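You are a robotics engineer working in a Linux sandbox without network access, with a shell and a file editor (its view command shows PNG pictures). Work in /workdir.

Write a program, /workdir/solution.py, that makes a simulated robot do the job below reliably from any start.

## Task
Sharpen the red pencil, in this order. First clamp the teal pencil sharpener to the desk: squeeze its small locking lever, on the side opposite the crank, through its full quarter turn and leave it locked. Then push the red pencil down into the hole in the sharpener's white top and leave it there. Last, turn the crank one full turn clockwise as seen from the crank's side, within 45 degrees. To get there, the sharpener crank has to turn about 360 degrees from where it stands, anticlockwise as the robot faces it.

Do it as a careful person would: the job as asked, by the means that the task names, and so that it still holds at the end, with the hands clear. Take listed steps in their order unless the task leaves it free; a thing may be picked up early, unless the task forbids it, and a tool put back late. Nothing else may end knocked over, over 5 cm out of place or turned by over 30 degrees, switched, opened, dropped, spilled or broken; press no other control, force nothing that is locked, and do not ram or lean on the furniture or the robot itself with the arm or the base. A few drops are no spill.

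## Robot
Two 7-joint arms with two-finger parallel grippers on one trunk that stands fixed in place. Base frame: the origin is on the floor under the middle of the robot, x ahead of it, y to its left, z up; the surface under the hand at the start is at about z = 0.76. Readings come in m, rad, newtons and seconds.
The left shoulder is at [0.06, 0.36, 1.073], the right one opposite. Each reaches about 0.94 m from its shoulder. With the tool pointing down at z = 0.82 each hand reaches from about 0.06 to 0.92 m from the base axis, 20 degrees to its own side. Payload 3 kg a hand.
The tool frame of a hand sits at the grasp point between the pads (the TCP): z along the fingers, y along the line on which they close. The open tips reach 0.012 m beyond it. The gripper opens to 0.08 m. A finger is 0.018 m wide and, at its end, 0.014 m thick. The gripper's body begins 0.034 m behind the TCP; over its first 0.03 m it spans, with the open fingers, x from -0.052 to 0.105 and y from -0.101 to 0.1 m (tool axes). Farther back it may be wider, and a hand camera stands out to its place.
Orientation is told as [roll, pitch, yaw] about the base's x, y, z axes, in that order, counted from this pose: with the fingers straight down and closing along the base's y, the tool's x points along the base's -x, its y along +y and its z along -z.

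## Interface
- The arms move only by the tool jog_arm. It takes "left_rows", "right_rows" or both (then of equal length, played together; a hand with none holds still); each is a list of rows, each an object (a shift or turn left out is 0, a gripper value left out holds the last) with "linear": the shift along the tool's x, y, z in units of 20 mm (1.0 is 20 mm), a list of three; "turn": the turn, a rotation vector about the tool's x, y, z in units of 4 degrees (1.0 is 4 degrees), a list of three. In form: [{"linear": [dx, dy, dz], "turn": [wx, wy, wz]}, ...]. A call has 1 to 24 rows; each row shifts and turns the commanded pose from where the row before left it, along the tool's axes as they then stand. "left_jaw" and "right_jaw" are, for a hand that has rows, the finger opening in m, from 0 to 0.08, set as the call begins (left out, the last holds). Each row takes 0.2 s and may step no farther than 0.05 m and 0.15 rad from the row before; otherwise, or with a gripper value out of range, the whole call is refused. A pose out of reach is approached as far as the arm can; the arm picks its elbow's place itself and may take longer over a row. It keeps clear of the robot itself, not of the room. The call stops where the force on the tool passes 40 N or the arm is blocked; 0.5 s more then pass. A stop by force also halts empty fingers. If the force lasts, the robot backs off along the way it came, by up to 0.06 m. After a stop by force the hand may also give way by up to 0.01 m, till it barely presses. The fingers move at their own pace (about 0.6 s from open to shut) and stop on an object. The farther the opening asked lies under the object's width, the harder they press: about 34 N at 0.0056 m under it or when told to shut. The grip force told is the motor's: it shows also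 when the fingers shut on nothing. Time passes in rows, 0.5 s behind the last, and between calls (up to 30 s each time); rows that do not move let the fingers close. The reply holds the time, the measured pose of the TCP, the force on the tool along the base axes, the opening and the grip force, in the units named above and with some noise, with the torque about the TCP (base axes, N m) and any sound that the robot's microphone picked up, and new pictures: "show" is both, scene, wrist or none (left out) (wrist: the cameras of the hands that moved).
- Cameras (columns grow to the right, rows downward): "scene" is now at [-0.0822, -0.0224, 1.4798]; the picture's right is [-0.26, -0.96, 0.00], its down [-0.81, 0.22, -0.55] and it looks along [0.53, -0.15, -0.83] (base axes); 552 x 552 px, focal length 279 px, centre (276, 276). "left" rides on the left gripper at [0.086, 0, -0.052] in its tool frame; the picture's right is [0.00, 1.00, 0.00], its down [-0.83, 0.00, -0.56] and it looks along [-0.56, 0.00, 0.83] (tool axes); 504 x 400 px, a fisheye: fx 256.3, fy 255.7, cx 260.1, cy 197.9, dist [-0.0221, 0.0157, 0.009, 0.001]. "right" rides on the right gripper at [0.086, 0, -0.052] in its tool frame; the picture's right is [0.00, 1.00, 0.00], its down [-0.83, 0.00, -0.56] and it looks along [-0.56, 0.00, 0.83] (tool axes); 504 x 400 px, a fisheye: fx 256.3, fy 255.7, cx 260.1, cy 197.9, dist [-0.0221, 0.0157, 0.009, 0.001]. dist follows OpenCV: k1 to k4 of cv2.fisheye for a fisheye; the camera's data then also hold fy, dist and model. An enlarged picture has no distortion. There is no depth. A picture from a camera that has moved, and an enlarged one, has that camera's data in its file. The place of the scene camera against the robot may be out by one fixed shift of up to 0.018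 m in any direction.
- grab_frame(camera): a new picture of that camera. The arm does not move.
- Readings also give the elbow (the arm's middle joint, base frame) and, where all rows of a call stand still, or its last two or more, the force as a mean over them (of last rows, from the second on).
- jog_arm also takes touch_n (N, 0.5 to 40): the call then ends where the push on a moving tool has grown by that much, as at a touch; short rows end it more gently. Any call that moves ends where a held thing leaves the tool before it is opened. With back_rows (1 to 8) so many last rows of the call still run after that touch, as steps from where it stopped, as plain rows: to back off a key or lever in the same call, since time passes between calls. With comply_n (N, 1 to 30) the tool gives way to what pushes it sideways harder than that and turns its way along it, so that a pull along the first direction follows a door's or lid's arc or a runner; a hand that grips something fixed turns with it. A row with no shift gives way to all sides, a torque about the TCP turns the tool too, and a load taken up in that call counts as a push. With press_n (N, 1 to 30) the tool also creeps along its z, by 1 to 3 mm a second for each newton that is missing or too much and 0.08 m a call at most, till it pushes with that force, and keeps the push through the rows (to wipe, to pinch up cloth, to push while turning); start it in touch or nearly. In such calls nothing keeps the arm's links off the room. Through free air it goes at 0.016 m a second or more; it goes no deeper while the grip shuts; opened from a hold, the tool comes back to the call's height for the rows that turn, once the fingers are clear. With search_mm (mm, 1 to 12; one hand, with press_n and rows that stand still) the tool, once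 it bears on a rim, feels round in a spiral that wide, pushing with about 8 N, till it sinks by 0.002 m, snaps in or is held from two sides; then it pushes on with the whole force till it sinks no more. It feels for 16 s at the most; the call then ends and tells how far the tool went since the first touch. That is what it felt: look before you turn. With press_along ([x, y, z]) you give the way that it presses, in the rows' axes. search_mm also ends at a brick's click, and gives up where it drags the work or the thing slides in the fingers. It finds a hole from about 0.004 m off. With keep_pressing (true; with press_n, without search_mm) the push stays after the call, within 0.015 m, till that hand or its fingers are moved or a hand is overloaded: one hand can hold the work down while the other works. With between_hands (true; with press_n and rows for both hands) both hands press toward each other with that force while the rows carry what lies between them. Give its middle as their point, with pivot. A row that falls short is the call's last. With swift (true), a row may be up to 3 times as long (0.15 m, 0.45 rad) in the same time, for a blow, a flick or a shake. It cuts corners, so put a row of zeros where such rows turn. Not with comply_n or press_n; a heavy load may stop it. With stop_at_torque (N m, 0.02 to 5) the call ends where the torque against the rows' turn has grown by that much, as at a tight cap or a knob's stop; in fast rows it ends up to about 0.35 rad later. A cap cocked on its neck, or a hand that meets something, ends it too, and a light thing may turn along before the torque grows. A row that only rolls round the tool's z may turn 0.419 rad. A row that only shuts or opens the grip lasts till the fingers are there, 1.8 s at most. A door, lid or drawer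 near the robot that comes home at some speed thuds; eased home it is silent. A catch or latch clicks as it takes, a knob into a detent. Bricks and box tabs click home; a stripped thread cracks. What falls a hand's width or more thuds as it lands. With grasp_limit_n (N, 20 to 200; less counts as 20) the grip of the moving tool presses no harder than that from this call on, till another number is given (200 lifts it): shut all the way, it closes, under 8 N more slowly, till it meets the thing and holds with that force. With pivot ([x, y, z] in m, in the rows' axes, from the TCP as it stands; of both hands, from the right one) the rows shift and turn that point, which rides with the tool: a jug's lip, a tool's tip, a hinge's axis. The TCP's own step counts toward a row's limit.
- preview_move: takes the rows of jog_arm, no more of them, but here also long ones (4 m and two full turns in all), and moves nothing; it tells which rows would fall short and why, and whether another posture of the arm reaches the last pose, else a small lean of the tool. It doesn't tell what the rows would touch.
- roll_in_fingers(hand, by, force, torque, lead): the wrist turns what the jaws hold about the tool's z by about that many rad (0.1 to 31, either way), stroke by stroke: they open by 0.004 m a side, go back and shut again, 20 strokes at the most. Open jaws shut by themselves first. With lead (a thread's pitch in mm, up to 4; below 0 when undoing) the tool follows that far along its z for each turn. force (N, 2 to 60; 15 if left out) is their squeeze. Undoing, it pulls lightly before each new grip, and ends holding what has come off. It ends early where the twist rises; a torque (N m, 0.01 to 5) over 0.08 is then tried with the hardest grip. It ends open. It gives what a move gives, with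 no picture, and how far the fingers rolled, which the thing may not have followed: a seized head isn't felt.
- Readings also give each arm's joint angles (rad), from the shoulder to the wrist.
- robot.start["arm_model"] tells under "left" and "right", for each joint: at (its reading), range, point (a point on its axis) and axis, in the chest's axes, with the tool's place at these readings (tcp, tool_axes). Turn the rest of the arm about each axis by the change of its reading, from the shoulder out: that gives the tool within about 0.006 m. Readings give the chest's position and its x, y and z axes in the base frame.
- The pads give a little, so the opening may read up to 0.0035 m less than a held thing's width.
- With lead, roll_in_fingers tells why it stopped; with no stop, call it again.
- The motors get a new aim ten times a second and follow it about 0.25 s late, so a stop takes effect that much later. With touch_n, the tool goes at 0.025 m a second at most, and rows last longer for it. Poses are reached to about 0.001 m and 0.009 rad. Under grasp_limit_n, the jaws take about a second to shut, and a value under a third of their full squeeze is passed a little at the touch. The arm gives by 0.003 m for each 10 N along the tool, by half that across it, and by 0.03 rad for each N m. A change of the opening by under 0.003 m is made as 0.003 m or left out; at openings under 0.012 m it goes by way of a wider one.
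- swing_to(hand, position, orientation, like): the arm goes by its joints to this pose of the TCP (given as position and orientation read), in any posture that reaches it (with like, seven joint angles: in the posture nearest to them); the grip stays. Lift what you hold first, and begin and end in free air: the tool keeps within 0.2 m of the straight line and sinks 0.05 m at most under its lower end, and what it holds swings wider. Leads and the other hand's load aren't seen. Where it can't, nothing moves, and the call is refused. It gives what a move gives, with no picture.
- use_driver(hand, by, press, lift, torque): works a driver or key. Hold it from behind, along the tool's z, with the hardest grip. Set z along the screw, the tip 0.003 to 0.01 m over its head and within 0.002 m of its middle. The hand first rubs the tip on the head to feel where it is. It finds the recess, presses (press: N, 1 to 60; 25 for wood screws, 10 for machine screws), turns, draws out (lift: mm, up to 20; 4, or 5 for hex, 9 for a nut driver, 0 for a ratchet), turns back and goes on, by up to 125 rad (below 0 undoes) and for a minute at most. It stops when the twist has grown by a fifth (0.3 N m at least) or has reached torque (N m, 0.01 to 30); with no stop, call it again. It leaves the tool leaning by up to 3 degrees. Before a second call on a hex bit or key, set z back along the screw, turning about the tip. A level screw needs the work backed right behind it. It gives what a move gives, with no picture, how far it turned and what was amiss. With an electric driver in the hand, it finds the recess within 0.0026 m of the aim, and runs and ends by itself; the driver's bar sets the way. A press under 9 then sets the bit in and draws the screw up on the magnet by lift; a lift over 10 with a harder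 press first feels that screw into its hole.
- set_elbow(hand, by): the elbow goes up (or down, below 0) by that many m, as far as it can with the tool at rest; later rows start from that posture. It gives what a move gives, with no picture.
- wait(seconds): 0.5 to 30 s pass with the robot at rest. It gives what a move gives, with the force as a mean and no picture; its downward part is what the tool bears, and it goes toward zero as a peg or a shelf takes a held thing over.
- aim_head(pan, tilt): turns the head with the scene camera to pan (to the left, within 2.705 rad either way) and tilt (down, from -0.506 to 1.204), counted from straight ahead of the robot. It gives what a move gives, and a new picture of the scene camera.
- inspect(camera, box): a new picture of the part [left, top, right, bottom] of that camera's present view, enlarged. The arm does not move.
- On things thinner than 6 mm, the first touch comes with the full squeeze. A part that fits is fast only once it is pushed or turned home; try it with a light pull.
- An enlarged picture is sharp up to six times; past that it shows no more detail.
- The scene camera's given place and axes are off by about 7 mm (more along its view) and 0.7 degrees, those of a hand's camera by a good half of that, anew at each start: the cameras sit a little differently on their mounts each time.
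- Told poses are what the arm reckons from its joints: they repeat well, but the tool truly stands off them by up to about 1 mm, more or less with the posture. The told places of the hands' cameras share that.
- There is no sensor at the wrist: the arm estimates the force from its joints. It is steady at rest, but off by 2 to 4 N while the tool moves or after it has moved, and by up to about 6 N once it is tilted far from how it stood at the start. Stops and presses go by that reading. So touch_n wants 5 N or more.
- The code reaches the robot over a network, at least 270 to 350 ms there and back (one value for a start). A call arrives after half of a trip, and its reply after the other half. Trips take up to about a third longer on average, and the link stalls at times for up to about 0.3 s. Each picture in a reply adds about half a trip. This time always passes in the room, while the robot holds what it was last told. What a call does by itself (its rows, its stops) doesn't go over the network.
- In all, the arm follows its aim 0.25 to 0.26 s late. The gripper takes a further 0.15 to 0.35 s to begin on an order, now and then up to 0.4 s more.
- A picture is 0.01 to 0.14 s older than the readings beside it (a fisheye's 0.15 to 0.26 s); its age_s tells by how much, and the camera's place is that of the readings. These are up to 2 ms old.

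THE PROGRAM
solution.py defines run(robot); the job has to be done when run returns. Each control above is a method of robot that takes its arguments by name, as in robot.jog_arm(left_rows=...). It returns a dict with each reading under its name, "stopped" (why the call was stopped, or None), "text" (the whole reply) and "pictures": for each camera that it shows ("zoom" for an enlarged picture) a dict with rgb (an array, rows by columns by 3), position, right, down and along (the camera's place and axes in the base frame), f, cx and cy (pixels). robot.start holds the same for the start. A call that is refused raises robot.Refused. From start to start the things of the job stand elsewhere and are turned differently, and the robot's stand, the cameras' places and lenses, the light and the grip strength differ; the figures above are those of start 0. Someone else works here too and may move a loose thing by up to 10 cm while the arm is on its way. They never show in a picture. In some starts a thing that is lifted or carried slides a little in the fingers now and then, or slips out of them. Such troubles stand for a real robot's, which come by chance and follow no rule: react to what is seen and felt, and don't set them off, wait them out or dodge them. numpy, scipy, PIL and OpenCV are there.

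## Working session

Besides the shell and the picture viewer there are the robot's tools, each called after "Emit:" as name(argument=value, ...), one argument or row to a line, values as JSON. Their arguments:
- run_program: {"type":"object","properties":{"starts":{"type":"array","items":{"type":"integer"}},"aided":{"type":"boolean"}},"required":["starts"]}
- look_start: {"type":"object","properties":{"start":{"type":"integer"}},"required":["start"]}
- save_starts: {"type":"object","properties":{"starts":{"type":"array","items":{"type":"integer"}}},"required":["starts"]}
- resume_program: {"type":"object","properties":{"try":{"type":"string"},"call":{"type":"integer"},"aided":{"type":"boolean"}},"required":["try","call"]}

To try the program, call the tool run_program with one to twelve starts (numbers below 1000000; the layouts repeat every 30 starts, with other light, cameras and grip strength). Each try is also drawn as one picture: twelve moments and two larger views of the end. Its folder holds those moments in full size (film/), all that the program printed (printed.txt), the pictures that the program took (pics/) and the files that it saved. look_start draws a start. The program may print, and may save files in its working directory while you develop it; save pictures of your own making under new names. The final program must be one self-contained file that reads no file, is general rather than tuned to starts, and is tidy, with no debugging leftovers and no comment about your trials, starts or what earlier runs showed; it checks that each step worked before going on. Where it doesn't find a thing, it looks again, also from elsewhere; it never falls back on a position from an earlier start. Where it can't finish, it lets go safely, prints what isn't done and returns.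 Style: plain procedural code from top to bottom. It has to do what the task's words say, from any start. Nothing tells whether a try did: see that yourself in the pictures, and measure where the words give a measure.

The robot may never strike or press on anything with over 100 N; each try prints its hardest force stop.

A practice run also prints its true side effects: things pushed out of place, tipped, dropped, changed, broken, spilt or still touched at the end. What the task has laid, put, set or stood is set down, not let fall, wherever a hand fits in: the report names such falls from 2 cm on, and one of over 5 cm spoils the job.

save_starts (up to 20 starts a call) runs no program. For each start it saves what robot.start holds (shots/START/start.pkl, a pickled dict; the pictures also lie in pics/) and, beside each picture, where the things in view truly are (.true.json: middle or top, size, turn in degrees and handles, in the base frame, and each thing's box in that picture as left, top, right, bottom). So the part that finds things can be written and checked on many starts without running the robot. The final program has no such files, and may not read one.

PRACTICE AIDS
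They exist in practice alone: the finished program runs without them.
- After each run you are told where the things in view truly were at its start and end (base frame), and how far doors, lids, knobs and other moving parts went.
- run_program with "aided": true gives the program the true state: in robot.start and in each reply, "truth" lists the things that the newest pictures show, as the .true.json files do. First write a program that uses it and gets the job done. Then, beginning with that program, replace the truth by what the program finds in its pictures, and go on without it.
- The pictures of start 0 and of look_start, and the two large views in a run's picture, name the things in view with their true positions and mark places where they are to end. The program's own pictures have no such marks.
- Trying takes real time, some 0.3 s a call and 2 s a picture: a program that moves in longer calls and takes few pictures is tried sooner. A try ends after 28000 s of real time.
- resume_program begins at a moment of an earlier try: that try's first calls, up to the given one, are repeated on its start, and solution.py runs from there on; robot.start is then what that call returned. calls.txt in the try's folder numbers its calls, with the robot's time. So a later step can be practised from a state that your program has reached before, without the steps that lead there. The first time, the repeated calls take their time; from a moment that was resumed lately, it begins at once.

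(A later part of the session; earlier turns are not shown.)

View /workdir/runs/051_start389/film.png

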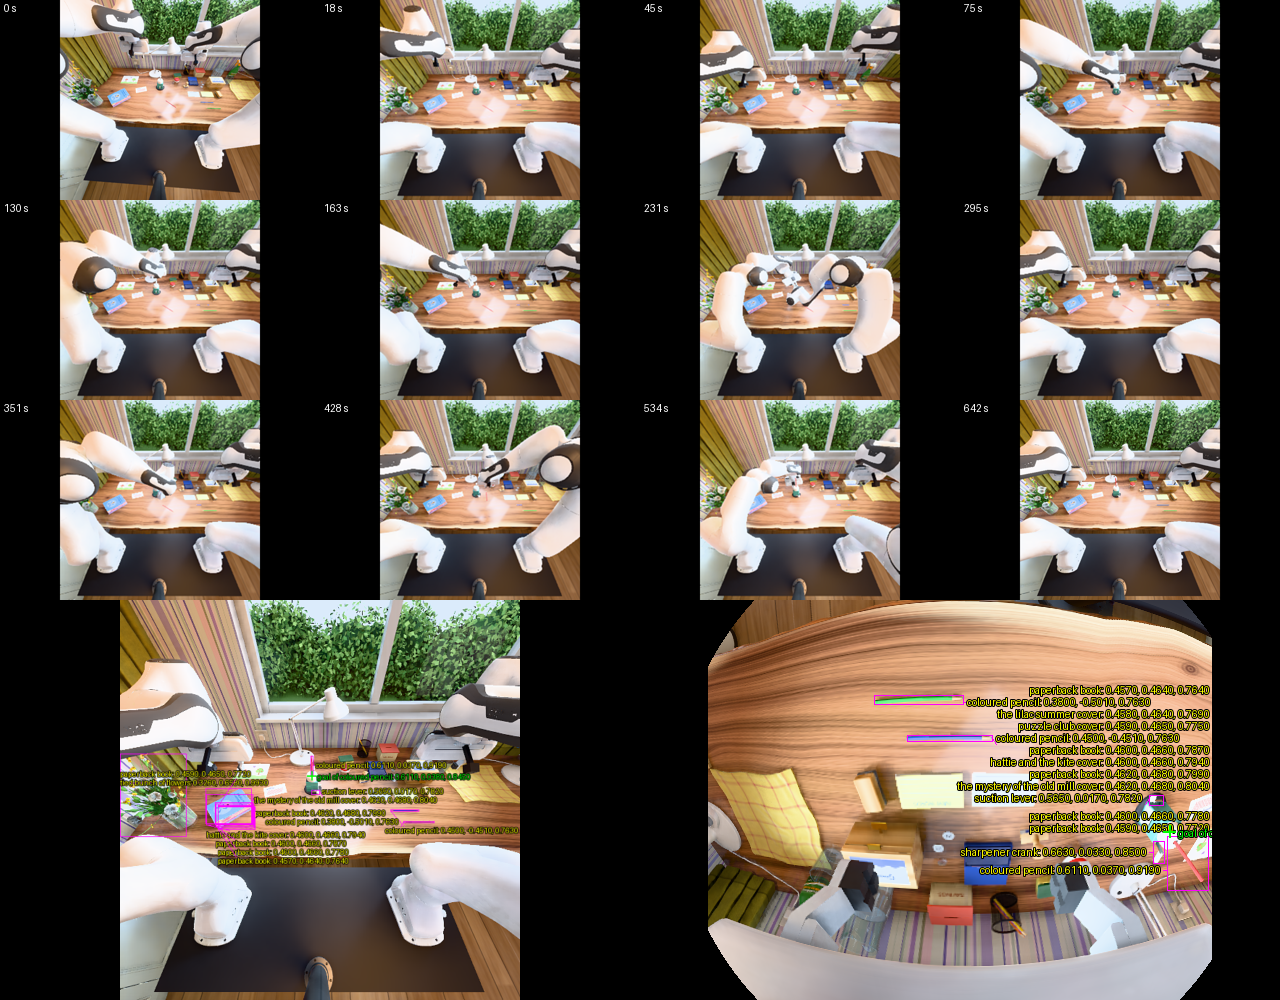

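View /workdir/runs/051_start386/film.png

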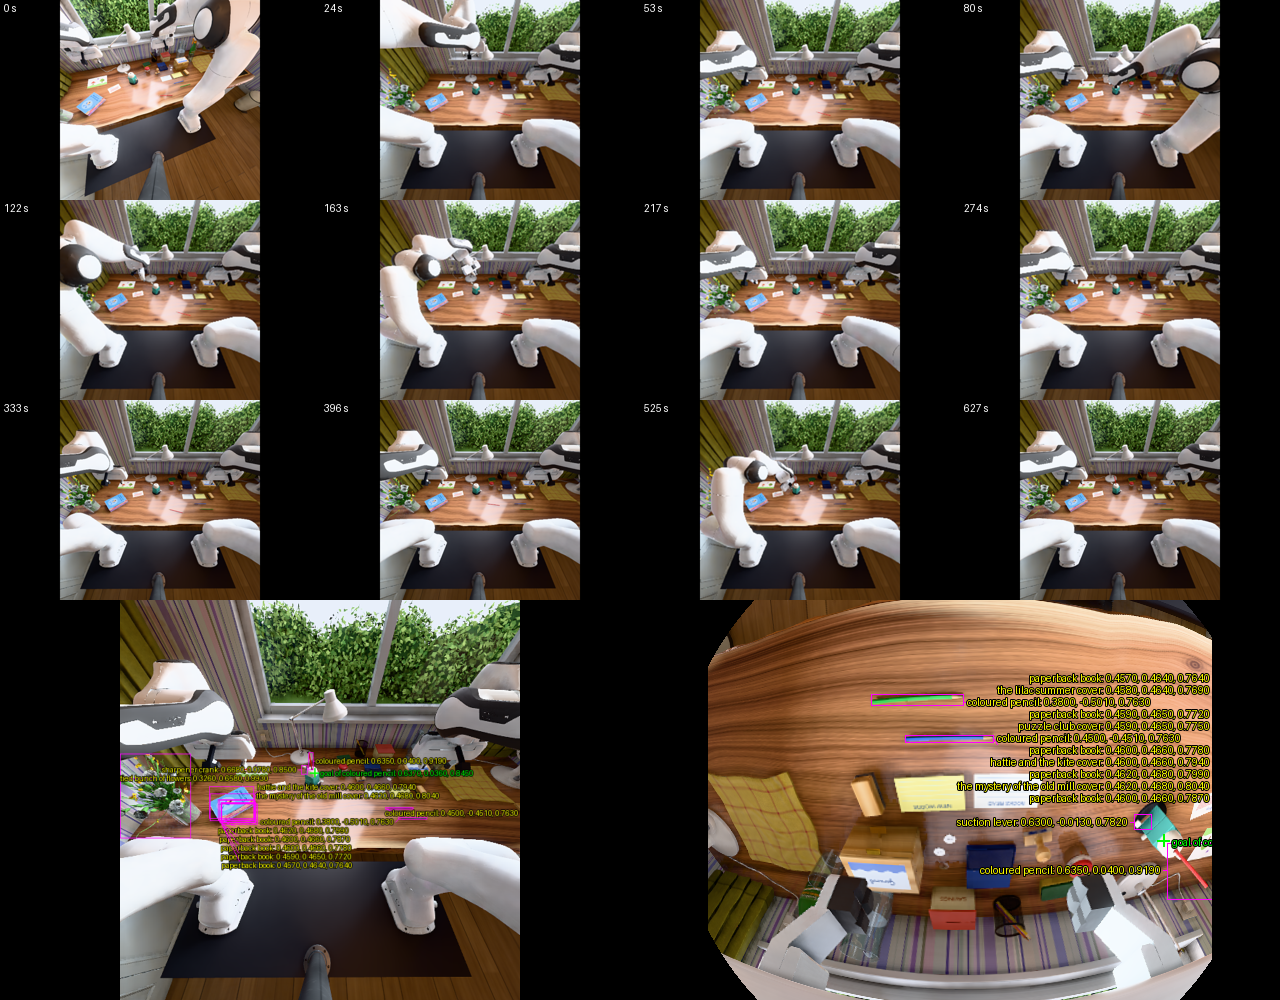

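```bash
cd /workdir && d=runs/051_start389; awk '$2>290 && $2<470' $d/calls.txt | tr '\n' ';'; echo; ls $d/pics | grep png | tr '\n' ' '; grep -n "stopped on its way" solution.py
```

```text
128 295.2 s jog_arm;129 297.7 s swing_to;130 307.8 s jog_arm;131 310.0 s jog_arm;132 313.1 s jog_arm;133 314.2 s jog_arm;134 315.2 s jog_arm;135 316.3 s jog_arm;136 317.4 s jog_arm;137 318.4 s jog_arm;138 319.6 s jog_arm;139 320.6 s jog_arm;140 322.1 s jog_arm;141 324.6 s jog_arm;142 329.6 s jog_arm;143 330.0 s grab_frame;144 334.8 s jog_arm;145 335.1 s inspect;146 338.6 s jog_arm;147 351.4 s jog_arm;148 353.8 s jog_arm;149 354.1 s grab_frame;150 358.0 s jog_arm;151 358.4 s grab_frame;152 361.1 s jog_arm;153 363.6 s jog_arm;154 365.3 s jog_arm;155 367.4 s jog_arm;156 373.6 s jog_arm;157 376.2 s jog_arm;158 380.1 s jog_arm;159 380.5 s inspect;160 385.1 s jog_arm;161 385.6 s inspect;162 389.0 s jog_arm;163 392.8 s jog_arm;164 393.1 s inspect;165 397.0 s jog_arm;166 397.6 s grab_frame;167 402.4 s jog_arm;168 402.7 s inspect;169 406.8 s jog_arm;170 407.2 s inspect;171 411.6 s jog_arm;172 428.0 s jog_arm;173 430.1 s jog_arm;174 430.5 s grab_frame;175 434.4 s jog_arm;176 434.8 s grab_frame;177 437.4 s jog_arm;178 439.9 s jog_arm;179 441.6 s jog_arm;180 444.2 s jog_arm;181 449.2 s jog_arm;182 451.3 s jog_arm;183 451.7 s inspect;184 453.5 s jog_arm;185 453.9 s inspect;186 455.3 s jog_arm;187 459.0 s jog_arm;188 461.1 s jog_arm;189 463.8 s jog_arm;190 466.4 s jog_arm;
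000_left.png 000_right.png 000_scene.png 004_scene.png 006_left.png 009_left.png 011_left.png 014_left.png 016_left.png 018_left.png 021_left.png 023_left.png 025_left.png 029_right.png 032_right.png 034_right.png 037_right.png 039_right.png 041_right.png 044_right.png 046_right.png 048_right.png 053_zoom.png 055_zoom.png 058_zoom.png 062_zoom.png 064_zoom.png 067_zoom.png 073_left.png 075_left.png 087_zoom.png 090_zoom.png 092_zoom.png 097_zoom.png 099_zoom.png 102_zoom.png 108_left.png 110_left.png 115_right.png 142_zoom.png 144_zoom.png 147_zoom.png 150_zoom.png 152_zoom.png 154_zoom.png 173_scene.png 175_zoom.png 180_left.png 182_left.png 191_zoom.png 193_zoom.png 196_zoom.png 199_scene.png 201_zoom.png 203_zoom.png 208_right.png 210_right.png 218_zoom.png 220_zoom.png 227_zoom.png 289_zoom.png 291_zoom.png 293_zoom.png 296_zoom.png 299_zoom.png 301_zoom.png 303_zoom.png 531:        raise Upset(f"the {hand} arm was stopped on its way: {s['now']['stopped']}")
```

```bash
cd /workdir && python -c "
from PIL import Image, ImageDraw
d='runs/051_start389/pics/'
names=['175_zoom','182_left','199_scene','203_zoom','210_right','218_zoom']
W=Image.new('RGB',(1500,900))
for i,n in enumerate(names):
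    im=Image.open(d+n+'.png').convert('RGB'); im.thumbnail((500,450)); ImageDraw.Draw(im).text((4,4),n,fill=(255,255,0)); W.paste(im,((i%3)*500,(i//3)*450))
W.save('v/slip389.png')"
```

```text
(no output)
```

View /workdir/v/slip389.png

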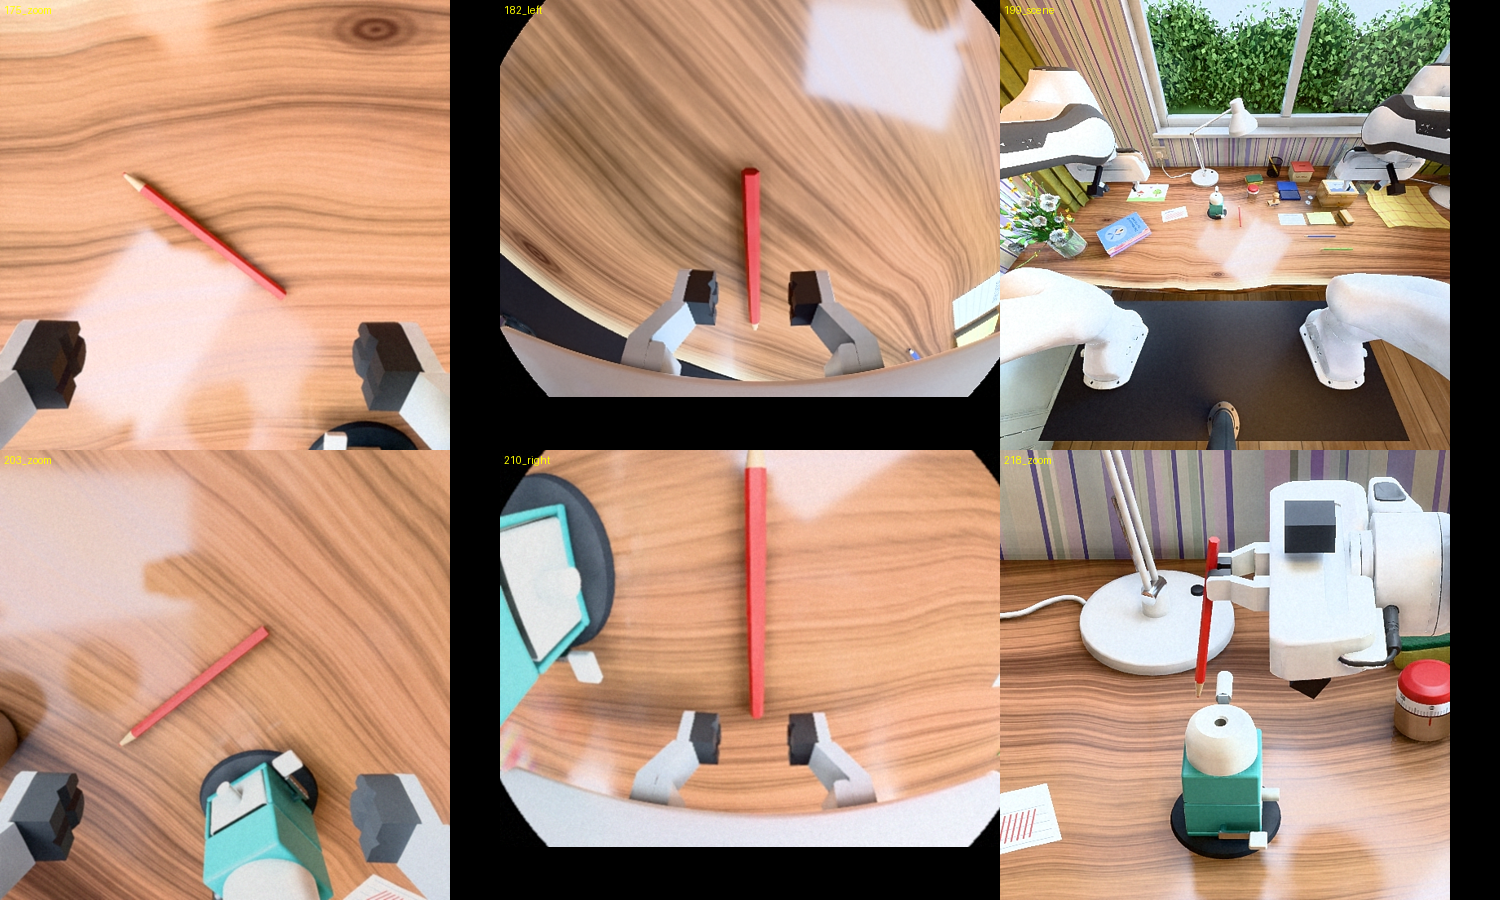

